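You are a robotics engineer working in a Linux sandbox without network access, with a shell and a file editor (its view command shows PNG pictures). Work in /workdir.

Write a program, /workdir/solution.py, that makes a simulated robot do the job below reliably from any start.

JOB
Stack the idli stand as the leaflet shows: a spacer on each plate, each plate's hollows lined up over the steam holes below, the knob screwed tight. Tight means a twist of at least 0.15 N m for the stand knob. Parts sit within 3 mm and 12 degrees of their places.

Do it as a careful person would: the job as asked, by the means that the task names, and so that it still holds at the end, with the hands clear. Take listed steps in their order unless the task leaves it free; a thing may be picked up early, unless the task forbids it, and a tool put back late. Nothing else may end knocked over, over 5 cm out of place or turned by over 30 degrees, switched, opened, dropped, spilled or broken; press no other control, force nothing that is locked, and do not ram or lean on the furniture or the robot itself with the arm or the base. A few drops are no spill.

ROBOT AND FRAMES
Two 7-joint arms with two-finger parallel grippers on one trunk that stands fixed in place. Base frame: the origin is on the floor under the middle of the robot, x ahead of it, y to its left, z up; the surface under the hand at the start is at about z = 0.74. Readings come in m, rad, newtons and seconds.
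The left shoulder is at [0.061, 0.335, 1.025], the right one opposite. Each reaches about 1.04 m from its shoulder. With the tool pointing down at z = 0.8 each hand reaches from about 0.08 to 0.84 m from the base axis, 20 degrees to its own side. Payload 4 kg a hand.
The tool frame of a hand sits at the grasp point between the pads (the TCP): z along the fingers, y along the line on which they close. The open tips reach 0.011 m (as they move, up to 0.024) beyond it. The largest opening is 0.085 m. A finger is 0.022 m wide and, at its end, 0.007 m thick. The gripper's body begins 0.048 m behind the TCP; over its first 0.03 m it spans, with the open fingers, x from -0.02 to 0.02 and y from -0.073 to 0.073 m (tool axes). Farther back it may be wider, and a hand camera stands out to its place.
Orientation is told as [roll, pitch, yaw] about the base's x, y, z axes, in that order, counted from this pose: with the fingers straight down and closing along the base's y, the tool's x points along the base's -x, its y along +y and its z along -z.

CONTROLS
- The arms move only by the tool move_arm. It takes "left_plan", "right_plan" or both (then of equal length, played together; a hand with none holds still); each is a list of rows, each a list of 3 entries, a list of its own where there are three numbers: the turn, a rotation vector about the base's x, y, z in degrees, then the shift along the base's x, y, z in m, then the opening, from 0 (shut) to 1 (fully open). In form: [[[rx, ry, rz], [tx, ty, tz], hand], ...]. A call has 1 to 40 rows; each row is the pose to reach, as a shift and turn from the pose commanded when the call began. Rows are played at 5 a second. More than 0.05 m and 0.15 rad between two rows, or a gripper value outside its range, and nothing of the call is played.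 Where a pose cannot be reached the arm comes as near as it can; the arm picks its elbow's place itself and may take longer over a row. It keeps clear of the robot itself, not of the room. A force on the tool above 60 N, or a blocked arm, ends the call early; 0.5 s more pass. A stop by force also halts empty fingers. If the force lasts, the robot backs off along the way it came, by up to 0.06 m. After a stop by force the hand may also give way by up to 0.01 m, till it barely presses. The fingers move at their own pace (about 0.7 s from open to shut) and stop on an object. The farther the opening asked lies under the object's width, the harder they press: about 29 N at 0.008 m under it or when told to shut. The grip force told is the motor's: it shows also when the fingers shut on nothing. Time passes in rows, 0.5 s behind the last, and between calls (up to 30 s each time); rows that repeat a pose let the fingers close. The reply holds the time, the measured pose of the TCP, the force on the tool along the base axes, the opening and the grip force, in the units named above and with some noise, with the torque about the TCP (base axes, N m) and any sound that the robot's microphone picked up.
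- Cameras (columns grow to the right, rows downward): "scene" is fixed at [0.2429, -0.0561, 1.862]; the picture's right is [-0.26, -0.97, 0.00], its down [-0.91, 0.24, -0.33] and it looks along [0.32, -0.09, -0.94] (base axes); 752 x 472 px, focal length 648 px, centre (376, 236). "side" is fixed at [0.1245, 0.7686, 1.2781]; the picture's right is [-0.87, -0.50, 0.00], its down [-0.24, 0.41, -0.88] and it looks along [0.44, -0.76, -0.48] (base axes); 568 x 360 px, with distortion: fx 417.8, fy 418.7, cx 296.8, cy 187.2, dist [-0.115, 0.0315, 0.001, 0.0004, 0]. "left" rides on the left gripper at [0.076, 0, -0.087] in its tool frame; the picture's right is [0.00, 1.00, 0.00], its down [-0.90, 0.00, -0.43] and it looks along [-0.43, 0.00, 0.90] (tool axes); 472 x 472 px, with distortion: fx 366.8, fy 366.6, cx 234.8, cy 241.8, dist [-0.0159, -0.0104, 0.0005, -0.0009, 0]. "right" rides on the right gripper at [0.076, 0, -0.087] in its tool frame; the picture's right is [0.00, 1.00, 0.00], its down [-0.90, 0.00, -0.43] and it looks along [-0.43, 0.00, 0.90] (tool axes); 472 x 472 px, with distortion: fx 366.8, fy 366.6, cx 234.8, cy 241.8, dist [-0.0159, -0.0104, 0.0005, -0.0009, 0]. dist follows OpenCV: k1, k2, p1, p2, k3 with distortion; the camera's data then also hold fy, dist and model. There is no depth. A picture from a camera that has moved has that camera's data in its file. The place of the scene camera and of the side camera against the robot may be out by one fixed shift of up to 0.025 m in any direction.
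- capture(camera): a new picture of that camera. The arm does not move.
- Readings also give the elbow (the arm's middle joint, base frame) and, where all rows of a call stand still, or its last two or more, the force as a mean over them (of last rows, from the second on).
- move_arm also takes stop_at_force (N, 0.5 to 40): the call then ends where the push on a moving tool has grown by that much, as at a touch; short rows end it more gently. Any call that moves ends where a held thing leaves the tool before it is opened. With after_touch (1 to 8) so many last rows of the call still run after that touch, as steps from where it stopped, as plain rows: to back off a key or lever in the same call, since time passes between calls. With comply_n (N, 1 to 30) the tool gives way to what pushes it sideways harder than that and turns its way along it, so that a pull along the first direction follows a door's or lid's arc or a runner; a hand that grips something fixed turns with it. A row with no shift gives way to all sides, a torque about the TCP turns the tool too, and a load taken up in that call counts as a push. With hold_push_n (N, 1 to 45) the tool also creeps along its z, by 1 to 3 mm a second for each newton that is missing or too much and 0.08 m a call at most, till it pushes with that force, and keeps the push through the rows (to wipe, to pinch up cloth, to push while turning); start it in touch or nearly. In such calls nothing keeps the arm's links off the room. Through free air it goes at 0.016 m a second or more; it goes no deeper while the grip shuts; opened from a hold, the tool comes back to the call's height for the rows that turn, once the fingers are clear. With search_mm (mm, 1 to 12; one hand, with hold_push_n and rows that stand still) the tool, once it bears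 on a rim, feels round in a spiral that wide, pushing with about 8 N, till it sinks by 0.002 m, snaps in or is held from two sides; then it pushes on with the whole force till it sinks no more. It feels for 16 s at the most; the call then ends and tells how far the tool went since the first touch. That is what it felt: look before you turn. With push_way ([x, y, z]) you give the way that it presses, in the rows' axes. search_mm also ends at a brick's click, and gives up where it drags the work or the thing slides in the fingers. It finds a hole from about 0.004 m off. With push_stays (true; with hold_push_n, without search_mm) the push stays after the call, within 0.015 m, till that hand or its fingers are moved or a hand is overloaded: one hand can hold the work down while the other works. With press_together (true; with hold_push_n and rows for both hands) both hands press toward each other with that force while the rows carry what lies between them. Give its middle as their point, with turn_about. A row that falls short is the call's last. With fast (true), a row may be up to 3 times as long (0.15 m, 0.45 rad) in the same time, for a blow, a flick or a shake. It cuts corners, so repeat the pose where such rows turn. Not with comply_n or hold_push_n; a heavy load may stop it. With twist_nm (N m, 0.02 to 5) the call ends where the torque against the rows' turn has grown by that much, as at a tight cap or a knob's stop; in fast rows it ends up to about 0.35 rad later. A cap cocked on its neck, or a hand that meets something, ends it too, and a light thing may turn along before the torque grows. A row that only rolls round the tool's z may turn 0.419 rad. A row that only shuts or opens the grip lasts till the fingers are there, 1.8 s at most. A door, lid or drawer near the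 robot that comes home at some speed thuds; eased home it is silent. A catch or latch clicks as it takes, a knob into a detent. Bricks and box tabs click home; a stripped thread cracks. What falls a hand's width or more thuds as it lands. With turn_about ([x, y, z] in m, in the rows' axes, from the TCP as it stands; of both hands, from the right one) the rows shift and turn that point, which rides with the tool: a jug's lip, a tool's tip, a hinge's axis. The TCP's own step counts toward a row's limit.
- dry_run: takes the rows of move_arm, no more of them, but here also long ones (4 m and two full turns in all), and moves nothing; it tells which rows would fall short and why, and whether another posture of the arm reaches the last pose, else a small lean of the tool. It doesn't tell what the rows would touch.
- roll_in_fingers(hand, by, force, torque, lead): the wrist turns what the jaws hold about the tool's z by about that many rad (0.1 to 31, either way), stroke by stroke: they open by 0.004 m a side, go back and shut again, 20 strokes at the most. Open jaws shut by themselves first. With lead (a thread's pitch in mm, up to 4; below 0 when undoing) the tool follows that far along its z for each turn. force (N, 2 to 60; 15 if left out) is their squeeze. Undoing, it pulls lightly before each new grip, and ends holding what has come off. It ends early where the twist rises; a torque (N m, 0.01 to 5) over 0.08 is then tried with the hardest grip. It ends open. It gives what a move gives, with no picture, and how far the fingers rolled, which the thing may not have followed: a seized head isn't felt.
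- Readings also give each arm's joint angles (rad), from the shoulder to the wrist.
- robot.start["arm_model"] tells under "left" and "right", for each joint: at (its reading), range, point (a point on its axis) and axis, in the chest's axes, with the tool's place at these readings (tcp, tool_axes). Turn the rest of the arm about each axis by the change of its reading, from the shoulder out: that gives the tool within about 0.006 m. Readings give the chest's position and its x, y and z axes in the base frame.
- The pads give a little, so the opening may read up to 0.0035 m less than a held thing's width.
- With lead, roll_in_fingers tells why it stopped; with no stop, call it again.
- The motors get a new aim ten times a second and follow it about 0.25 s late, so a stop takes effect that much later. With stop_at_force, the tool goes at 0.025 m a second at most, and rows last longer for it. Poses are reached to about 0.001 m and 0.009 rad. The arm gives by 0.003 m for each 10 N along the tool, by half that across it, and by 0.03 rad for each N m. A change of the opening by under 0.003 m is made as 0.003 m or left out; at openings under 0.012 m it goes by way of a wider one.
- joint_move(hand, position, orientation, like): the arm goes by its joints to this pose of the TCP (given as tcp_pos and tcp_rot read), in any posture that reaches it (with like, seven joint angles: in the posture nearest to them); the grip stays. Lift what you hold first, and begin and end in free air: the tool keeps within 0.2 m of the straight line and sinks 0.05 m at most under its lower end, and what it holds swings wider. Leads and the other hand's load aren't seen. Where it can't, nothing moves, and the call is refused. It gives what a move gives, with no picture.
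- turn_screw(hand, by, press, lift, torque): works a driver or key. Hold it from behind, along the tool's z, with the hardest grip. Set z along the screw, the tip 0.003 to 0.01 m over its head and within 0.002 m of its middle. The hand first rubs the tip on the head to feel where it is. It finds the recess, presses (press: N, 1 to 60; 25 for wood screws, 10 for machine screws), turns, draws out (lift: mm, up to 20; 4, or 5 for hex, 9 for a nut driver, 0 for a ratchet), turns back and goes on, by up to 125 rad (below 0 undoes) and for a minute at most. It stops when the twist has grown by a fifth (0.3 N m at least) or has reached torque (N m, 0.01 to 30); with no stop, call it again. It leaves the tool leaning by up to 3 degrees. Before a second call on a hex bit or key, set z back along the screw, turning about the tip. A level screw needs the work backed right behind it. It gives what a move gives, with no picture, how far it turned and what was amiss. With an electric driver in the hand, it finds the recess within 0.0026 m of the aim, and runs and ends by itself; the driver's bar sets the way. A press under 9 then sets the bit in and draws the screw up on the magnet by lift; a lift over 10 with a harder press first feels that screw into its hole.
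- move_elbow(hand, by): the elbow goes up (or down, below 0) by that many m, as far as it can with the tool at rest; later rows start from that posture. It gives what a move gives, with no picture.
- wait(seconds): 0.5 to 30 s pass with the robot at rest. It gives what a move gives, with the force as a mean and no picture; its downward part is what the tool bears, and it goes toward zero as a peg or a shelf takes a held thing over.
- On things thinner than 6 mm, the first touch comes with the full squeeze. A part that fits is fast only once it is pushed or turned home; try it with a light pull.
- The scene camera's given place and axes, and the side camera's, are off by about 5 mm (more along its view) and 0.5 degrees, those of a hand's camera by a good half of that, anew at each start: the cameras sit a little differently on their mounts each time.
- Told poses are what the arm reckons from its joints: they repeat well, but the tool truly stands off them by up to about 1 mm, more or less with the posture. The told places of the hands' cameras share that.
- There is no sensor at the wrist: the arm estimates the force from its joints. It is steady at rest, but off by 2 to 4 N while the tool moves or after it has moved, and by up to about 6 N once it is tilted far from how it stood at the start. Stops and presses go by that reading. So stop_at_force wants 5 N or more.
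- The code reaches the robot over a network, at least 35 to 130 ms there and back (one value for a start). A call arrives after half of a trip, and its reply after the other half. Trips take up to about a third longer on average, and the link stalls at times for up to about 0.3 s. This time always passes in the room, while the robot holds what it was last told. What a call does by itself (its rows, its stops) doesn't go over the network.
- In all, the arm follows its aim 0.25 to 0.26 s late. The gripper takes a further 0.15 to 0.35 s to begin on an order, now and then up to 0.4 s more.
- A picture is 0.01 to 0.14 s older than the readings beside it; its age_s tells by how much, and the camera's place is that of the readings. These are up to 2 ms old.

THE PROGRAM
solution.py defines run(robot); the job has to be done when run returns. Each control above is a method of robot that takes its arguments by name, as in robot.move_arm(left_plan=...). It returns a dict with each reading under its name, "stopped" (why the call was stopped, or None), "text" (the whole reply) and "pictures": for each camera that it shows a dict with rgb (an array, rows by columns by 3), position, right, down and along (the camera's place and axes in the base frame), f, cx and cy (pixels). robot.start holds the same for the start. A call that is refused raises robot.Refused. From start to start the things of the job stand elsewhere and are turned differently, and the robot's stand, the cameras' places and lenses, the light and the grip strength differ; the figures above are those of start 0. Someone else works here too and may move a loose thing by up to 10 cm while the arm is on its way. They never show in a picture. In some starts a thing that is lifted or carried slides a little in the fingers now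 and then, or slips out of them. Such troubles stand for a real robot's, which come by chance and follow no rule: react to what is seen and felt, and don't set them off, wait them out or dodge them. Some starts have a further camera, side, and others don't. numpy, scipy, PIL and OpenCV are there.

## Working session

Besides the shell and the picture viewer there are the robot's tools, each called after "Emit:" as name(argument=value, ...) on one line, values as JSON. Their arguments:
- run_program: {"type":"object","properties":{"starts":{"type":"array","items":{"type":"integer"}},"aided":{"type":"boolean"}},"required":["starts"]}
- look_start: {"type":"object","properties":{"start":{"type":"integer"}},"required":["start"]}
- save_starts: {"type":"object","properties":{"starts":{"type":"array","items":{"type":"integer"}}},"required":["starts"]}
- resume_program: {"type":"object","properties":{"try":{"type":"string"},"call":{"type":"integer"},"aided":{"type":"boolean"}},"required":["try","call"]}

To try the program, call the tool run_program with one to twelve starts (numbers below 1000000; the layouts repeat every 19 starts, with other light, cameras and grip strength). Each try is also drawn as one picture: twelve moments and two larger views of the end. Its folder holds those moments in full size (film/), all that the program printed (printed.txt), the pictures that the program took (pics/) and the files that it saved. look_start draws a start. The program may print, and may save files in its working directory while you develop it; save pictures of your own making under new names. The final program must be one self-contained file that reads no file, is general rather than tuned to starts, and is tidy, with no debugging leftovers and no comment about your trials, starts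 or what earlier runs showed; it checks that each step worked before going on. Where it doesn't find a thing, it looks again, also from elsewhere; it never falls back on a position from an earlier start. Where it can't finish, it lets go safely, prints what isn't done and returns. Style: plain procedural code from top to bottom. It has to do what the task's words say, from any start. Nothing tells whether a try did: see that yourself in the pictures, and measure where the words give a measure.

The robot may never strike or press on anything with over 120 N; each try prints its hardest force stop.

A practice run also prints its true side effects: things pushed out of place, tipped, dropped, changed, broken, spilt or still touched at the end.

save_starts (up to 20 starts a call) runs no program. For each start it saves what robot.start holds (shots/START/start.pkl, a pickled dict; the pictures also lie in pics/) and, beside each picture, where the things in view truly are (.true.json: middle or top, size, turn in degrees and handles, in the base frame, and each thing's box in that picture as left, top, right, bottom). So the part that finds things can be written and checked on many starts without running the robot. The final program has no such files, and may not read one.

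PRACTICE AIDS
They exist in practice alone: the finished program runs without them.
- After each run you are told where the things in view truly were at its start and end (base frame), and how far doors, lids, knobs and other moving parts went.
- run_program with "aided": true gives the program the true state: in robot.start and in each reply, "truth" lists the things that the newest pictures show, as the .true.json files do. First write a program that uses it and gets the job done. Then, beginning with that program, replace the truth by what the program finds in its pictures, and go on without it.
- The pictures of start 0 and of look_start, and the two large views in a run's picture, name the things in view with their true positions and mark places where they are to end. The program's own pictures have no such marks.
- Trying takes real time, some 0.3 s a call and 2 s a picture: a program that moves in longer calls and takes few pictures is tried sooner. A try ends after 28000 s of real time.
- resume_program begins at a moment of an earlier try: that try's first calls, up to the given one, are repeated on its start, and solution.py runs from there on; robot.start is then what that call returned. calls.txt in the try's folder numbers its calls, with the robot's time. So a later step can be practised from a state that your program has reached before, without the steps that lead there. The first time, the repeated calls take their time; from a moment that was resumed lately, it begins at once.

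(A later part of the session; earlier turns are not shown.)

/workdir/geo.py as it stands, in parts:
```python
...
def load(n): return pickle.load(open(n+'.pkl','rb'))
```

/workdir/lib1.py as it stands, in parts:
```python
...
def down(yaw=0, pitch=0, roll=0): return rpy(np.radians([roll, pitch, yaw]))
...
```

```bash
cd /workdir; cat > src/a_head.py <<'EOF'
"""Stack the idli stand: four plates with a spacer on each, every plate turned 45 degrees
from the one below, and the knob screwed tight on top.

The hands lean while they hold a part, so that the rod passes beside the gripper and the
part can be guided all the way down.  A hand pose is [x, y, z, yaw, lean]: the place of the
fingertips' lowest point in metres, then two angles in degrees.
"""
import itertools

import cv2
import numpy as np
from scipy import ndimage
from scipy.optimize import least_squares
from scipy.spatial.transform import Rotation

# ---------------------------------------------------------------- the parts (metres)

PLATES = 4
RADIUS = {"plate": 0.0925, "spacer": 0.0085, "knob": 0.016, "base": 0.062}
HEIGHT = {"plate": 0.028, "spacer": 0.016, "knob": 0.031}
GRIP_WIDTH = {"plate": 0.018, "spacer": 0.017, "knob": 0.032}
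GRIP_DEPTH = {"plate": 0.011, "spacer": 0.013, "knob": 0.015}
BORE_LENGTH = {"plate": 0.016, "spacer": 0.016, "knob": 0.031}
DECK = 0.0144
COLLAR = 0.028
ROD_TOP = 0.168
ROD_RADIUS = 0.004
THREAD_PITCH_MM = 1.25
STEAM_HOLES = np.array([[r * np.cos(np.radians(45 + 90 * k + a)), r * np.sin(np.radians(45 + 90 * k + a)), 0.0]
                        for k in range(4) for r, a in ((0.0621, 0), (0.0766, -6.01), (0.0766, 6.01))])

# ---------------------------------------------------------------- the robot

SIDE = {"left": 1, "right": -1}
OTHER = {"left": "right", "right": "left"}
DOWN = np.diag([-1.0, 1.0, -1.0])
FULL_OPENING = 0.085
CAMERA = np.array([0.076, 0.0, -0.087])
SIGHT = np.array([-0.43, 0.0, 0.903])
TRAVEL = 0.21
# Balls (x, y, z, radius in the tool frame) that cover the hand and the wrist, fingers left out.
HAND_BALLS = np.array([
    [0, 0.052, -0.058, 0.022], [0, -0.052, -0.058, 0.022], [0, 0.018, -0.07, 0.026], [0, -0.018, -0.07, 0.026],
    [-0.04, 0, -0.1, 0.029], [0.078, 0, -0.098, 0.024], [0.06, 0.025, -0.152, 0.028], [0.06, -0.025, -0.152, 0.028],
    [0, 0, -0.12, 0.043], [0, 0, -0.18, 0.047], [0, 0, -0.245, 0.05], [0, 0, -0.31, 0.06]])
# The same for one finger, with y counted from its pad.
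FINGER_BALLS = np.array([
    [0.007, 0.004, 0.019, 0.005], [-0.007, 0.004, 0.019, 0.005], [0.005, 0.007, 0.008, 0.008],
    [-0.005, 0.007, 0.008, 0.008], [0, 0.008, -0.006, 0.013], [0, 0.014, -0.026, 0.02]])

reading = {}    # the newest readings
aim = {}        # per hand: the commanded pose, TCP and opening
mount = {}      # per hand: how its camera really sits, as a shift and a turn
world = {}      # what is known of the table and the things on it

EOF
cat > src/b_motion.py <<'EOF'

# ---------------------------------------------------------------- moving

def note(reply):
    reading.update({key: value for key, value in reply.items() if key != "pictures"})
    return reply


def frame_of(pose):
    """TCP position and tool axes for a pose or an array of poses."""
    pose = np.asarray(pose, float)
    axes = Rotation.from_euler("yz", np.stack([-pose[..., 4], pose[..., 3]], -1), degrees=True).as_matrix() @ DOWN
    corner = 0.010 * np.clip(pose[..., 4] / 20, -1, 1)
    return pose[..., :3] - axes[..., 0] * corner[..., None] - axes[..., 2] * 0.0235, axes


def tool_frame(hand):
    axes = Rotation.from_euler("xyz", reading[hand + "_tcp_rot"]).as_matrix() @ DOWN
    return np.array(reading[hand + "_tcp_pos"]), axes


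def take_aim(hand):
    """Count the following moves from where the hand really is."""
    tcp, axes = tool_frame(hand)
    known = aim[hand]["pose"][3] if hand in aim else 0.0
    yaw = np.degrees(np.arctan2(-axes[0, 1], axes[1, 1]))
    yaw += 360 * np.round((known - yaw) / 360)
    pose = np.array([0, 0, 0, yaw, np.degrees(np.arctan2(-axes[2, 0], -axes[2, 2]))])
    pose[:3] = tcp - frame_of(pose)[0]
    aim.setdefault(hand, {"width": reading[hand + "_width"]}).update(pose=pose, tcp=tcp, axes=axes)


def move(robot, hand, *poses, width=None, pace=0.045, **options):
    """Go through the poses in straight legs.  Returns whether the last one was reached."""
    if width is not None:
        aim[hand]["width"] = width
    opening = float(np.clip(aim[hand]["width"] / FULL_OPENING, 0, 1))
    steps, last = [], aim[hand]["pose"]
    for pose in np.array(poses, float):
        turn = np.radians(np.hypot(*(pose - last)[3:]))
        rows = int(np.ceil(max((np.linalg.norm((pose - last)[:3]) + 0.03 * turn) / pace, turn / 0.135, 1)))
        speed = np.ones(rows) if options else np.r_[0.5, np.ones(rows - 1), 0.5]
        steps += list(last + (pose - last) * (np.cumsum(speed) / speed.sum())[:, None])
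        last = pose
    for chunk in np.array_split(np.array(steps + [last]), len(steps) // 22 + 1):
        tcps, axes = frame_of(chunk)
        turns = Rotation.from_matrix(axes @ aim[hand]["axes"].T).as_rotvec(degrees=True)
        plan = [[turn.tolist(), shift.tolist(), opening] for turn, shift in zip(turns, tcps - aim[hand]["tcp"])]
        reply = note(robot.move_arm(**{hand + "_plan": plan}, **options))
        tcp, reached = tool_frame(hand)
        askew = Rotation.from_matrix(reached @ axes[-1].T)
        if reply["stopped"] or np.linalg.norm(tcp - tcps[-1]) > 0.005 or askew.magnitude() > 0.03:
            debug("move fell short", hand, np.round(chunk[-1], 3), np.round(tcp - tcps[-1], 4), extra_lines(reply))  # DEBUG
            take_aim(hand)
            return False
        aim[hand].update(pose=chunk[-1], tcp=tcps[-1] + 0.25 * (tcp - tcps[-1]),
                         axes=Rotation.from_rotvec(0.25 * askew.as_rotvec()).as_matrix() @ axes[-1])
    return True


def shifted(pose, dx=0.0, dy=0.0, dz=0.0):
    return np.asarray(pose, float) + [dx, dy, dz, 0, 0]


def aloft(pose):
    """The pose raised to where the hand and what it holds clear the rod."""
    pose = np.array(pose, float)
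    pose[..., 2] = np.maximum(pose[..., 2], world["table"] + TRAVEL)
    return pose


def set_fingers(robot, hand, width):
    aim[hand]["width"] = width
    row = [[0, 0, 0], [0, 0, 0], float(width / FULL_OPENING)]
    note(robot.move_arm(**{hand + "_plan": [row] * 3}))


# ---------------------------------------------------------------- planning

def arm_chain(hand, joints):
    """Joint points, joint axes, TCP and tool axes for an array of postures."""
    model = reading["arm_model"][hand]
    turn = np.tile(np.array(reading["chest axes"]).T, (len(joints), 1, 1))
    origin = np.tile(reading["chest position"], (len(joints), 1))
    points, axes = [], []
    for k in range(7):
        points.append(turn @ model["point"][k] + origin)
        axes.append(turn @ model["axis"][k])
        step = Rotation.from_rotvec(axes[k] * (joints[:, k] - model["at"][k])[:, None]).as_matrix()
        turn = step @ turn
        origin = np.einsum("nij,nj->ni", step, origin - points[k]) + points[k]
    return np.stack(points, 1), np.stack(axes, 1), turn @ model["tcp"] + origin, turn @ np.array(model["tool_axes"]).T


def hand_balls(poses, width):
    """Middles (n, m, 3) and radii (m) of the balls that cover the hand at each pose."""
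    finger = FINGER_BALLS + [0, width / 2, 0, 0]
    balls = np.vstack([HAND_BALLS, finger, finger * [1, -1, 1, 1]])
    tcp, axes = frame_of(poses)
    return tcp[:, None] + balls[:, :3] @ axes.transpose(0, 2, 1), balls[:, 3]


def room_gap(middles, radii):
    """Least distance of each set of balls from the leaflet's slope and from the table's ends."""
    height = middles[..., 2] - world["table"]
    slope = np.maximum(0.88 * (world["leaflet"] + 0.5 * height - middles[..., 0]), height - 0.27)
    ends = np.minimum(middles[..., 1] - world["ends"][0], world["ends"][1] - middles[..., 1]) + 0.06
    return (np.minimum(slope, ends) - radii).min(-1)


def stack_height():
    return COLLAR + sum(BORE_LENGTH[kind] for kind in world["stack"])


def posts(without=None):
    """Everything on the table as upright cylinders: x, y, radius, top."""
    rows = []
    for thing in world["things"]:
        if thing is not without and thing["kind"] == "plate":
            rows += [[*thing["at"], RADIUS["plate"], 0.022], [*thing["at"], 0.009, HEIGHT["plate"]]]
        elif thing is not without:
            rows.append([*thing["at"], RADIUS[thing["kind"]] + 0.001, HEIGHT[thing["kind"]]])
    if without != "stand":
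        rows += [[*world["stand"], ROD_RADIUS, ROD_TOP], [*world["stand"], RADIUS["base"], 0.012]]
        if world["stack"]:
            rows.append([*world["stand"], RADIUS["plate"], stack_height() - 0.006 - 0.016 * (len(world["stack"]) % 2 == 0)])
    return np.array(rows).reshape(-1, 4) + [0, 0, 0, world["table"]]


def clearance(poses, width, without=None):
    """Least distance between the hand at each pose and the things around."""
    middles, radii = hand_balls(poses, width)
    gap = room_gap(middles, radii)
    for x, y, radius, top in posts(without):
        beside = np.maximum(np.hypot(middles[..., 0] - x, middles[..., 1] - y) - radius, 0)
        gap = np.minimum(gap, (np.hypot(beside, np.maximum(middles[..., 2] - top, 0)) - radii).min(-1))
    return gap


def route_costs(hand, routes):
    """Follow each route (n, legs, 5) with a model of the arm.  Smooth routes well inside the
    joints' ranges cost little; those that the arm cannot follow cost infinity."""
    count = len(routes)
    low, high = np.array(reading["arm_model"][hand]["range"]).T
    joints = np.tile(reading[hand + "_joint angles"], (count, 1))
    other_tcp, other_axes = tool_frame(OTHER[hand])
    other = other_tcp + np.outer([0, -0.1, -0.2, -0.3], other_axes[:, 2])
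    last = np.tile(aim[hand]["pose"], (count, 1))
    cost, strain = np.zeros(count), np.zeros(count)
    for leg in routes.transpose(1, 0, 2):
        parts = int(np.ceil(max(np.linalg.norm((leg - last)[:, :3], axis=1).max() / 0.04,
                                np.abs(leg - last)[:, 3:].max() / 10, 1)))
        for share in np.r_[np.arange(1, parts + 1) / parts, 1]:
            poses = last + (leg - last) * share
            goal, goal_axes = frame_of(poses)
            points, axes, tcp, tool = arm_chain(hand, joints)
            error = np.c_[goal - tcp, Rotation.from_matrix(goal_axes @ tool.transpose(0, 2, 1)).as_rotvec()]
            jacobian = np.concatenate([np.cross(axes, tcp[:, None] - points), axes], 2)
            normal = jacobian.transpose(0, 2, 1) @ jacobian + 1e-4 * np.eye(6)
            change = (jacobian @ np.linalg.solve(normal, error[..., None]))[..., 0]
            joints = joints + change
            cost += 0.03 * np.abs(change).sum(1)
            middles, radii = hand_balls(poses, 0.03)
            apart = np.linalg.norm(middles[:, :12, None] - other, axis=-1).min((1, 2))
            slack = np.minimum.reduce([
                (np.minimum(joints - low, high - joints) / [0.5, 0.5, 0.5, 0.25, 0.5, 0.3, 0.5]).min(1),
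                (np.abs(joints[:, 5]) - 0.15) / 0.4,
                (points[:, 3, 2] - world["table"] - 0.3) / 0.2,
                room_gap(points[:, 3:4], 0.06) / 0.05,
                room_gap(middles, radii) / 0.02,
                (np.hypot(middles[..., 0], middles[..., 1]) - radii - 0.1).min(1) / 0.05,
                (apart - 0.14) / 0.06])
            strain = np.maximum(strain, 1 - slack)
        last = leg
    return np.where(strain < 0.9, cost + 3 * strain ** 2, np.inf)


def yaws_of(hand, step=15):
    return SIDE[hand] * np.arange(-45, 346, step)


def sight_pose(target, distance, yaw, lean):
    """The pose at which the hand's camera looks at the target from that distance."""
    tcp, axes = frame_of([0, 0, 0, yaw, lean])
    return np.r_[target - axes @ (SIGHT * distance + CAMERA) - tcp, yaw, lean]


def rest_pose(hand):
    """Off to the hand's own side, with the stand in view of its camera."""
    target = np.r_[world["stand"], world["table"] + 0.04]
    post = np.array([max(target[0] - 0.1, 0.48), SIDE[hand] * 0.45])
    bearing = np.degrees(np.arctan2(*(target[:2] - post)[::-1])) + SIDE[hand] * 360
    return sight_pose(target, np.linalg.norm(target[:2] - post) / np.cos(np.radians(39.5)), bearing, 25)

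EOF
cat > src/dbg.py <<'EOF'
import pickle, time  # DEBUG
np.set_printoptions(precision=4, suppress=True, linewidth=200)  # DEBUG
def debug(*a): print("[%.0f]" % reading.get("clock", 0), *a)  # DEBUG
def extra_lines(r): return [l for l in r["text"].split("\n") if not l.startswith(("left_", "right_", "chest", "clock", "left joints", "right joints"))]  # DEBUG
EOF
cat > t_plan.py <<'EOF'
import sys,json,glob,time
exec(open('src/a_head.py').read()+open('src/dbg.py').read()+open('src/b_motion.py').read())
def truth(s):
    th={}
    for f in glob.glob(f'shots/{s}/pics/*.true.json'):
        for t in json.load(open(f))['things']: th[(t['name'],tuple(t['centre']))]=t
    return list(th.values())
def sim(hand,*poses):
    q=np.array([reading[hand+'_joint angles']]); last=aim[hand]['pose']
    for pose in poses:
        for s in np.r_[np.linspace(0,1,40)[1:],1,1]:
            g,G=frame_of([last+(pose-last)*s]); P,A,t,T=arm_chain(hand,q)
            e=np.c_[g-t,Rotation.from_matrix(G@T.transpose(0,2,1)).as_rotvec()]
            J=np.concatenate([np.cross(A,t[:,None]-P),A],2)
            q=q+(J@np.linalg.solve(J.transpose(0,2,1)@J+1e-4*np.eye(6),e[...,None]))[...,0]
        last=pose
    reading[hand+'_joint angles']=q[0]; reading[hand+'_tcp_pos']=t[0]; reading[hand+'_tcp_rot']=Rotation.from_matrix(T[0]@DOWN).as_euler('xyz')
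    aim[hand]['pose']=last; reading[hand+'_elbow']=P[0,3]
def setup(s):
    reading.clear(); aim.clear(); note(pickle.load(open(f'shots/{s}/start.pkl','rb')))
    T=truth(s); K={'idli plate':'plate','plate spacer':'spacer','stand knob':'knob'}
    world.update(table=0.74,things=[dict(kind=K[t['name']],at=np.array(t['centre'][:2]),yaw=t['yaw']) for t in T if t['name'] in K],stack=[],
        stand=[np.array(t['centre'][:2]) for t in T if t['name']=='idli stand base'][0],ends=(-0.66,0.66))
    L=[t['centre'][0]-0.12 for t in T if 'leaflet' in t['name']]
    world['leaflet']=L[0] if L else max(t['at'][0] for t in world['things'])+0.11
    for h in SIDE: take_aim(h)
if __name__=='__main__':
  for s in range(19):
    setup(s); print('START',s,world['stand'])
    for h in SIDE:
        r=rest_pose(h); c=route_costs(h,r[None,None]); sim(h,r); print('  rest',h,r,c,reading[h+'_joint angles'],reading[h+'_elbow'])
EOF
python3 t_plan.py
```

```text
START 0 [ 0.679 -0.045]
  rest left [  0.6001   0.3454   1.1244 281.4212  25.    ] [inf] [-0.0857  0.5704  0.4304  0.8655 -0.6706  1.8181 -1.4489] [0.2878 0.3556 1.3776]
  rest right [   0.6046   -0.3464    1.0519 -283.8697   25.    ] [1.9058] [-0.4216  0.568  -0.28    1.0966 -0.2879  1.473  -1.6024] [ 0.263  -0.427   1.3805]
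START 1 [ 0.638 -0.058]
  rest left [  0.5586   0.3453   1.1349 281.1363  25.    ] [inf] [-0.073   0.458   0.4232  1.0167 -0.6181  1.7886 -1.4085] [0.2474 0.3495 1.4013]
  rest right [   0.5644   -0.3466    1.0415 -284.311    25.    ] [0.6725] [-0.264   0.4514  0.0573  1.2989 -0.4645  1.4385 -1.4313] [ 0.2361 -0.3834  1.4035]
START 2 [ 0.663 -0.085]
  rest left [  0.5826   0.3451   1.1568 280.5873  25.    ] [inf] [-0.1074  0.5404  0.4092  0.8054 -0.6633  1.8975 -1.4783] [0.2766 0.3594 1.3842]
  rest right [   0.5912   -0.3471    1.02   -285.3215   25.    ] [0.5891] [-0.427   0.5357 -0.2475  1.2493 -0.3177  1.3567 -1.5581] [ 0.2522 -0.4233  1.3873]
START 3 [ 0.495 -0.038]
  rest left [  0.4833   0.3434   1.1106 271.7606  25.    ] [1.0759] [ 0.167   0.3578  0.7664  1.3058 -0.6268  1.7897 -1.0781] [0.2104 0.3118 1.4176]
  rest right [   0.4839   -0.3434    1.0479 -272.0851   25.    ] [0.2829] [-0.5466  0.351  -0.3042  1.4523 -0.3243  1.458  -1.2986] [ 0.179  -0.4092  1.4207]
START 4 [ 0.552 -0.046]
  rest left [  0.4953   0.3444   1.1213 278.2594  25.    ] [2.1789] [ 0.0131  0.3191  0.521   1.2758 -0.572   1.7262 -1.2676] [0.195  0.3346 1.4233]
  rest right [   0.4987   -0.345     1.0463 -280.105    25.    ] [0.2738] [-0.1487  0.3242  0.2666  1.4832 -0.5111  1.468  -1.2556] [ 0.1933 -0.3555  1.423 ]
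START 5 [ 0.641 -0.041]
  rest left [  0.5623   0.3454   1.1212 281.5118  25.    ] [inf] [-0.1023  0.4578  0.3575  1.0519 -0.5883  1.7373 -1.4143] [0.2464 0.3548 1.4013]
  rest right [   0.5663   -0.3464    1.0552 -283.7392   25.    ] [0.809] [-0.3482  0.4574 -0.0846  1.2481 -0.4014  1.4614 -1.4896] [ 0.2327 -0.3984  1.4026]
START 6 [0.47  0.007]
  rest left [  0.4776   0.3433   1.0734 268.7069  25.    ] [0.5155] [-0.2782  0.3217  0.082   1.3916 -0.4293  1.5993 -1.1653] [0.1869 0.3717 1.4237]
  rest right [   0.4777   -0.3433    1.0849 -268.7465   25.    ] [0.7186] [-0.1042  0.3223  0.3342  1.3671 -0.4957  1.6641 -1.1144] [ 0.1939 -0.3498  1.4232]
START 7 [0.578 0.058]
  rest left [  0.5059   0.3465   1.0411 284.0362  25.    ] [0.2896] [-0.382   0.3258 -0.0619  1.4924 -0.4232  1.3784 -1.3987] [0.1824 0.385  1.4238]
  rest right [   0.5002   -0.3452    1.1346 -280.919    25.    ] [1.7739] [-0.0713  0.3073  0.3971  1.235  -0.544   1.7237 -1.3602] [ 0.1889 -0.3452  1.4254]
START 8 [0.51 0.  ]
  rest left [  0.4871   0.3436   1.0799 273.8141  25.    ] [0.5877] [-0.0588  0.3219  0.3988  1.3901 -0.5268  1.624  -1.1704] [0.1949 0.344  1.4232]
  rest right [   0.4871   -0.3436    1.0799 -273.8141   25.    ] [0.5585] [-0.1355  0.3165  0.2894  1.3874 -0.4973  1.6079 -1.1985] [ 0.1909 -0.3533  1.424 ]
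START 9 [0.66 0.05]
  rest left [  0.5859   0.3465   1.0479 284.0362  25.    ] [1.1529] [-0.0468  0.5153  0.4251  1.2073 -0.633   1.5544 -1.3428] [0.2692 0.3457 1.3897]
  rest right [   0.5809   -0.3454    1.1285 -281.3099   25.    ] [inf] [-0.1469  0.5071  0.2853  0.9412 -0.5767  1.7725 -1.4654] [ 0.2633 -0.3657  1.3918]
START 10 [ 0.472 -0.012]
  rest left [  0.4782   0.3433   1.089  269.008   25.    ] [0.5621] [-0.0598  0.3244  0.401   1.3572 -0.5141  1.6841 -1.1062] [0.196  0.3439 1.4228]
  rest right [   0.4781   -0.3433    1.0692 -268.9536   25.    ] [inf] [ 0.4197  0.9777  1.9702  1.4296 -1.1647  2.3917 -6.6836] [ 0.3875 -0.1996  1.255 ]
START 11 [0.603 0.06 ]
  rest left [  0.5295   0.3467   1.0399 284.3814  25.    ] [0.3007] [-0.2585  0.3727  0.0931  1.4258 -0.4748  1.409  -1.3823] [0.207  0.3746 1.4165]
  rest right [   0.5235   -0.3453    1.1366 -281.0937   25.    ] [2.4332] [-0.074   0.3653  0.4023  1.1475 -0.5706  1.7505 -1.382 ] [ 0.2119 -0.3471  1.4169]
START 12 [ 0.716 -0.043]
  rest left [  0.6372   0.3454   1.1228 281.4663  25.    ] [inf] [-0.2153  0.6786  0.1287  0.6474 -0.5341  1.8354 -1.5915] [0.3174 0.392  1.3521]
  rest right [   0.6415   -0.3464    1.0536 -283.8041   25.    ] [inf] [-0.3846  0.668  -0.2906  0.9176 -0.2562  1.5396 -1.6515] [ 0.2983 -0.4324  1.3565]
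START 13 [0.581 0.053]
  rest left [  0.5071   0.3466   1.0455 284.1381  25.    ] [0.2713] [-0.4217  0.3277 -0.1193  1.4777 -0.4047  1.3827 -1.4235] [0.1805 0.3902 1.4236]
  rest right [   0.5018   -0.3453    1.1309 -281.2442   25.    ] [1.5967] [-0.3085  0.3038  0.0435  1.2341 -0.446   1.6652 -1.446 ] [ 0.1786 -0.3734  1.4264]
START 14 [ 0.56 -0.1 ]
  rest left [  0.4954   0.3444   1.1663 278.2759  25.    ] [inf] [-0.0316  0.3237  0.4814  1.1186 -0.5802  1.8526 -1.3438] [0.1964 0.3406 1.4227]
  rest right [   0.5038   -0.346     1.004  -282.875    25.    ] [0.2646] [-0.48    0.3603 -0.1977  1.5733 -0.3843  1.268  -1.3767] [ 0.1883 -0.4026  1.4189]
START 15 [0.534 0.007]
  rest left [  0.4929   0.3441   1.076  276.9498  25.    ] [0.4988] [-0.1126  0.3167  0.3197  1.4032 -0.5132  1.578  -1.2349] [0.1913 0.3507 1.4242]
  rest right [   0.4925   -0.344     1.0874 -276.7389   25.    ] [0.5064] [-0.1847  0.3097  0.2195  1.3688 -0.4848  1.5973 -1.2722] [ 0.1865 -0.3591  1.4253]
START 16 [0.445 0.002]
  rest left [  0.4717   0.3436   1.0785 265.5328  25.    ] [0.5952] [ 0.0571  0.346   0.5744  1.387  -0.5491  1.7063 -0.9877] [0.2062 0.328  1.4196]
  rest right [   0.4718   -0.3436    1.0818 -265.5722   25.    ] [0.6593] [-0.5059  0.338  -0.2526  1.3554 -0.3274  1.6071 -1.2201] [ 0.1782 -0.4018  1.4224]
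START 17 [0.544 0.038]
  rest left [  0.4964   0.3446   1.0518 278.8297  25.    ] [0.497] [ 0.0486  0.3421  0.5515  1.4757 -0.5872  1.5396 -1.1652] [0.2044 0.3292 1.4201]
  rest right [   0.4939   -0.3442    1.1138 -277.4716   25.    ] [1.2448] [-0.0875  0.3092  0.3661  1.2953 -0.5265  1.6864 -1.2839] [ 0.1895 -0.3472  1.425 ]
START 18 [ 0.566 -0.096]
  rest left [  0.4966   0.3446   1.1638 278.9511  25.    ] [inf] [ 0.0291  0.3311  0.5796  1.1309 -0.6092  1.8561 -1.3255] [0.1999 0.3323 1.4216]
  rest right [   0.5052   -0.3464    1.0083 -283.6548   25.    ] [0.2516] [-0.3795  0.3481 -0.0568  1.5686 -0.4328  1.2924 -1.349 ] [ 0.1911 -0.3879  1.4205]
```

```bash
cd /workdir && ls -la . src runs && cat src/a_head.py src/b_motion.py src/dbg.py
```

```text
.:
total 17064
drwxr-xr-x  8 agent agent     4096 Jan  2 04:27 .
drwxr-xr-x 22 root  root      4096 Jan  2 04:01 ..
-rw-r--r--  1 agent agent 17405498 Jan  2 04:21 cal.pkl
-rw-r--r--  1 agent agent     1477 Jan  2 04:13 geo.py
-rw-r--r--  1 agent agent     1245 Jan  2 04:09 lib0.py
-rw-r--r--  1 agent agent     1767 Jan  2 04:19 lib1.py
drwxr-xr-x  2 agent agent     4096 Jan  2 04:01 pics
drwxr-xr-x  6 agent agent     4096 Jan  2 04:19 runs
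drwxr-xr-x 21 agent agent     4096 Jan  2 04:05 shots
-rw-r--r--  1 agent agent     3226 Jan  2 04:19 solution.py
drwxr-xr-x  2 agent agent     4096 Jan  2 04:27 src
drwxr-xr-x  3 agent agent     4096 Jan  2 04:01 start0
-rw-r--r--  1 agent agent     3118 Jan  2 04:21 t_holes.py
-rw-r--r--  1 agent agent     1725 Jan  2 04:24 t_kin.py
-rw-r--r--  1 agent agent     1865 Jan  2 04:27 t_plan.py
-rw-r--r--  1 agent agent      802 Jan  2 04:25 t_rest.py
drwxr-xr-x  2 agent agent     4096 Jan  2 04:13 v

runs:
total 24
drwxr-xr-x 6 agent agent 4096 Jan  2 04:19 .
drwxr-xr-x 8 agent agent 4096 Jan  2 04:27 ..
drwxr-xr-x 4 agent agent 4096 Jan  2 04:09 002_start3
drwxr-xr-x 4 agent agent 4096 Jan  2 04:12 003_start3
drwxr-xr-x 4 agent agent 4096 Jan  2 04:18 004_start3
drwxr-xr-x 4 agent agent 4096 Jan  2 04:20 005_start3

src:
total 28
drwxr-xr-x 2 agent agent 4096 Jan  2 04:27 .
drwxr-xr-x 8 agent agent 4096 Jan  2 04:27 ..
-rw-r--r-- 1 agent agent 2533 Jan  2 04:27 a_head.py
-rw-r--r-- 1 agent agent 9402 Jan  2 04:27 b_motion.py
-rw-r--r-- 1 agent agent  332 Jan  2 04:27 dbg.py
"""Stack the idli stand: four plates with a spacer on each, every plate turned 45 degrees
from the one below, and the knob screwed tight on top.

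The hands lean while they hold a part, so that the rod passes beside the gripper and the
part can be guided all the way down.  A hand pose is [x, y, z, yaw, lean]: the place of the
fingertips' lowest point in metres, then two angles in degrees.
"""
import itertools

import cv2
import numpy as np
from scipy import ndimage
from scipy.optimize import least_squares
from scipy.spatial.transform import Rotation

# ---------------------------------------------------------------- the parts (metres)

PLATES = 4
RADIUS = {"plate": 0.0925, "spacer": 0.0085, "knob": 0.016, "base": 0.062}
HEIGHT = {"plate": 0.028, "spacer": 0.016, "knob": 0.031}
GRIP_WIDTH = {"plate": 0.018, "spacer": 0.017, "knob": 0.032}
GRIP_DEPTH = {"plate": 0.011, "spacer": 0.013, "knob": 0.015}
BORE_LENGTH = {"plate": 0.016, "spacer": 0.016, "knob": 0.031}
DECK = 0.0144
COLLAR = 0.028
ROD_TOP = 0.168
ROD_RADIUS = 0.004
THREAD_PITCH_MM = 1.25
STEAM_HOLES = np.array([[r * np.cos(np.radians(45 + 90 * k + a)), r * np.sin(np.radians(45 + 90 * k + a)), 0.0]
                        for k in range(4) for r, a in ((0.0621, 0), (0.0766, -6.01), (0.0766, 6.01))])

# ---------------------------------------------------------------- the robot

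SIDE = {"left": 1, "right": -1}
OTHER = {"left": "right", "right": "left"}
DOWN = np.diag([-1.0, 1.0, -1.0])
FULL_OPENING = 0.085
CAMERA = np.array([0.076, 0.0, -0.087])
SIGHT = np.array([-0.43, 0.0, 0.903])
TRAVEL = 0.21
# Balls (x, y, z, radius in the tool frame) that cover the hand and the wrist, fingers left out.
HAND_BALLS = np.array([
    [0, 0.052, -0.058, 0.022], [0, -0.052, -0.058, 0.022], [0, 0.018, -0.07, 0.026], [0, -0.018, -0.07, 0.026],
    [-0.04, 0, -0.1, 0.029], [0.078, 0, -0.098, 0.024], [0.06, 0.025, -0.152, 0.028], [0.06, -0.025, -0.152, 0.028],
    [0, 0, -0.12, 0.043], [0, 0, -0.18, 0.047], [0, 0, -0.245, 0.05], [0, 0, -0.31, 0.06]])
# The same for one finger, with y counted from its pad.
FINGER_BALLS = np.array([
    [0.007, 0.004, 0.019, 0.005], [-0.007, 0.004, 0.019, 0.005], [0.005, 0.007, 0.008, 0.008],
    [-0.005, 0.007, 0.008, 0.008], [0, 0.008, -0.006, 0.013], [0, 0.014, -0.026, 0.02]])

reading = {}    # the newest readings
aim = {}        # per hand: the commanded pose, TCP and opening
mount = {}      # per hand: how its camera really sits, as a shift and a turn
world = {}      # what is known of the table and the things on it


# ---------------------------------------------------------------- moving

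def note(reply):
    reading.update({key: value for key, value in reply.items() if key != "pictures"})
    return reply


def frame_of(pose):
    """TCP position and tool axes for a pose or an array of poses."""
    pose = np.asarray(pose, float)
    axes = Rotation.from_euler("yz", np.stack([-pose[..., 4], pose[..., 3]], -1), degrees=True).as_matrix() @ DOWN
    corner = 0.010 * np.clip(pose[..., 4] / 20, -1, 1)
    return pose[..., :3] - axes[..., 0] * corner[..., None] - axes[..., 2] * 0.0235, axes


def tool_frame(hand):
    axes = Rotation.from_euler("xyz", reading[hand + "_tcp_rot"]).as_matrix() @ DOWN
    return np.array(reading[hand + "_tcp_pos"]), axes


def take_aim(hand):
    """Count the following moves from where the hand really is."""
    tcp, axes = tool_frame(hand)
    known = aim[hand]["pose"][3] if hand in aim else 0.0
    yaw = np.degrees(np.arctan2(-axes[0, 1], axes[1, 1]))
    yaw += 360 * np.round((known - yaw) / 360)
    pose = np.array([0, 0, 0, yaw, np.degrees(np.arctan2(-axes[2, 0], -axes[2, 2]))])
    pose[:3] = tcp - frame_of(pose)[0]
    aim.setdefault(hand, {"width": reading[hand + "_width"]}).update(pose=pose, tcp=tcp, axes=axes)


def move(robot, hand, *poses, width=None, pace=0.045, **options):
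    """Go through the poses in straight legs.  Returns whether the last one was reached."""
    if width is not None:
        aim[hand]["width"] = width
    opening = float(np.clip(aim[hand]["width"] / FULL_OPENING, 0, 1))
    steps, last = [], aim[hand]["pose"]
    for pose in np.array(poses, float):
        turn = np.radians(np.hypot(*(pose - last)[3:]))
        rows = int(np.ceil(max((np.linalg.norm((pose - last)[:3]) + 0.03 * turn) / pace, turn / 0.135, 1)))
        speed = np.ones(rows) if options else np.r_[0.5, np.ones(rows - 1), 0.5]
        steps += list(last + (pose - last) * (np.cumsum(speed) / speed.sum())[:, None])
        last = pose
    for chunk in np.array_split(np.array(steps + [last]), len(steps) // 22 + 1):
        tcps, axes = frame_of(chunk)
        turns = Rotation.from_matrix(axes @ aim[hand]["axes"].T).as_rotvec(degrees=True)
        plan = [[turn.tolist(), shift.tolist(), opening] for turn, shift in zip(turns, tcps - aim[hand]["tcp"])]
        reply = note(robot.move_arm(**{hand + "_plan": plan}, **options))
        tcp, reached = tool_frame(hand)
        askew = Rotation.from_matrix(reached @ axes[-1].T)
        if reply["stopped"] or np.linalg.norm(tcp - tcps[-1]) > 0.005 or askew.magnitude() > 0.03:
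            debug("move fell short", hand, np.round(chunk[-1], 3), np.round(tcp - tcps[-1], 4), extra_lines(reply))  # DEBUG
            take_aim(hand)
            return False
        aim[hand].update(pose=chunk[-1], tcp=tcps[-1] + 0.25 * (tcp - tcps[-1]),
                         axes=Rotation.from_rotvec(0.25 * askew.as_rotvec()).as_matrix() @ axes[-1])
    return True


def shifted(pose, dx=0.0, dy=0.0, dz=0.0):
    return np.asarray(pose, float) + [dx, dy, dz, 0, 0]


def aloft(pose):
    """The pose raised to where the hand and what it holds clear the rod."""
    pose = np.array(pose, float)
    pose[..., 2] = np.maximum(pose[..., 2], world["table"] + TRAVEL)
    return pose


def set_fingers(robot, hand, width):
    aim[hand]["width"] = width
    row = [[0, 0, 0], [0, 0, 0], float(width / FULL_OPENING)]
    note(robot.move_arm(**{hand + "_plan": [row] * 3}))


# ---------------------------------------------------------------- planning

def arm_chain(hand, joints):
    """Joint points, joint axes, TCP and tool axes for an array of postures."""
    model = reading["arm_model"][hand]
    turn = np.tile(np.array(reading["chest axes"]).T, (len(joints), 1, 1))
    origin = np.tile(reading["chest position"], (len(joints), 1))
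    points, axes = [], []
    for k in range(7):
        points.append(turn @ model["point"][k] + origin)
        axes.append(turn @ model["axis"][k])
        step = Rotation.from_rotvec(axes[k] * (joints[:, k] - model["at"][k])[:, None]).as_matrix()
        turn = step @ turn
        origin = np.einsum("nij,nj->ni", step, origin - points[k]) + points[k]
    return np.stack(points, 1), np.stack(axes, 1), turn @ model["tcp"] + origin, turn @ np.array(model["tool_axes"]).T


def hand_balls(poses, width):
    """Middles (n, m, 3) and radii (m) of the balls that cover the hand at each pose."""
    finger = FINGER_BALLS + [0, width / 2, 0, 0]
    balls = np.vstack([HAND_BALLS, finger, finger * [1, -1, 1, 1]])
    tcp, axes = frame_of(poses)
    return tcp[:, None] + balls[:, :3] @ axes.transpose(0, 2, 1), balls[:, 3]


def room_gap(middles, radii):
    """Least distance of each set of balls from the leaflet's slope and from the table's ends."""
    height = middles[..., 2] - world["table"]
    slope = np.maximum(0.88 * (world["leaflet"] + 0.5 * height - middles[..., 0]), height - 0.27)
    ends = np.minimum(middles[..., 1] - world["ends"][0], world["ends"][1] - middles[..., 1]) + 0.06
    return (np.minimum(slope, ends) - radii).min(-1)


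def stack_height():
    return COLLAR + sum(BORE_LENGTH[kind] for kind in world["stack"])


def posts(without=None):
    """Everything on the table as upright cylinders: x, y, radius, top."""
    rows = []
    for thing in world["things"]:
        if thing is not without and thing["kind"] == "plate":
            rows += [[*thing["at"], RADIUS["plate"], 0.022], [*thing["at"], 0.009, HEIGHT["plate"]]]
        elif thing is not without:
            rows.append([*thing["at"], RADIUS[thing["kind"]] + 0.001, HEIGHT[thing["kind"]]])
    if without != "stand":
        rows += [[*world["stand"], ROD_RADIUS, ROD_TOP], [*world["stand"], RADIUS["base"], 0.012]]
        if world["stack"]:
            rows.append([*world["stand"], RADIUS["plate"], stack_height() - 0.006 - 0.016 * (len(world["stack"]) % 2 == 0)])
    return np.array(rows).reshape(-1, 4) + [0, 0, 0, world["table"]]


def clearance(poses, width, without=None):
    """Least distance between the hand at each pose and the things around."""
    middles, radii = hand_balls(poses, width)
    gap = room_gap(middles, radii)
    for x, y, radius, top in posts(without):
        beside = np.maximum(np.hypot(middles[..., 0] - x, middles[..., 1] - y) - radius, 0)
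        gap = np.minimum(gap, (np.hypot(beside, np.maximum(middles[..., 2] - top, 0)) - radii).min(-1))
    return gap


def route_costs(hand, routes):
    """Follow each route (n, legs, 5) with a model of the arm.  Smooth routes well inside the
    joints' ranges cost little; those that the arm cannot follow cost infinity."""
    count = len(routes)
    low, high = np.array(reading["arm_model"][hand]["range"]).T
    joints = np.tile(reading[hand + "_joint angles"], (count, 1))
    other_tcp, other_axes = tool_frame(OTHER[hand])
    other = other_tcp + np.outer([0, -0.1, -0.2, -0.3], other_axes[:, 2])
    last = np.tile(aim[hand]["pose"], (count, 1))
    cost, strain = np.zeros(count), np.zeros(count)
    for leg in routes.transpose(1, 0, 2):
        parts = int(np.ceil(max(np.linalg.norm((leg - last)[:, :3], axis=1).max() / 0.04,
                                np.abs(leg - last)[:, 3:].max() / 10, 1)))
        for share in np.r_[np.arange(1, parts + 1) / parts, 1]:
            poses = last + (leg - last) * share
            goal, goal_axes = frame_of(poses)
            points, axes, tcp, tool = arm_chain(hand, joints)
            error = np.c_[goal - tcp, Rotation.from_matrix(goal_axes @ tool.transpose(0, 2, 1)).as_rotvec()]
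            jacobian = np.concatenate([np.cross(axes, tcp[:, None] - points), axes], 2)
            normal = jacobian.transpose(0, 2, 1) @ jacobian + 1e-4 * np.eye(6)
            change = (jacobian @ np.linalg.solve(normal, error[..., None]))[..., 0]
            joints = joints + change
            cost += 0.03 * np.abs(change).sum(1)
            middles, radii = hand_balls(poses, 0.03)
            apart = np.linalg.norm(middles[:, :12, None] - other, axis=-1).min((1, 2))
            slack = np.minimum.reduce([
                (np.minimum(joints - low, high - joints) / [0.5, 0.5, 0.5, 0.25, 0.5, 0.3, 0.5]).min(1),
                (np.abs(joints[:, 5]) - 0.15) / 0.4,
                (points[:, 3, 2] - world["table"] - 0.3) / 0.2,
                room_gap(points[:, 3:4], 0.06) / 0.05,
                room_gap(middles, radii) / 0.02,
                (np.hypot(middles[..., 0], middles[..., 1]) - radii - 0.1).min(1) / 0.05,
                (apart - 0.14) / 0.06])
            strain = np.maximum(strain, 1 - slack)
        last = leg
    return np.where(strain < 0.9, cost + 3 * strain ** 2, np.inf)


def yaws_of(hand, step=15):
    return SIDE[hand] * np.arange(-45, 346, step)


def sight_pose(target, distance, yaw, lean):
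    """The pose at which the hand's camera looks at the target from that distance."""
    tcp, axes = frame_of([0, 0, 0, yaw, lean])
    return np.r_[target - axes @ (SIGHT * distance + CAMERA) - tcp, yaw, lean]


def rest_pose(hand):
    """Off to the hand's own side, with the stand in view of its camera."""
    target = np.r_[world["stand"], world["table"] + 0.04]
    post = np.array([max(target[0] - 0.1, 0.48), SIDE[hand] * 0.45])
    bearing = np.degrees(np.arctan2(*(target[:2] - post)[::-1])) + SIDE[hand] * 360
    return sight_pose(target, np.linalg.norm(target[:2] - post) / np.cos(np.radians(39.5)), bearing, 25)

import pickle, time  # DEBUG
np.set_printoptions(precision=4, suppress=True, linewidth=200)  # DEBUG
def debug(*a): print("[%.0f]" % reading.get("clock", 0), *a)  # DEBUG
def extra_lines(r): return [l for l in r["text"].split("\n") if not l.startswith(("left_", "right_", "chest", "clock", "left joints", "right joints"))]  # DEBUG
```

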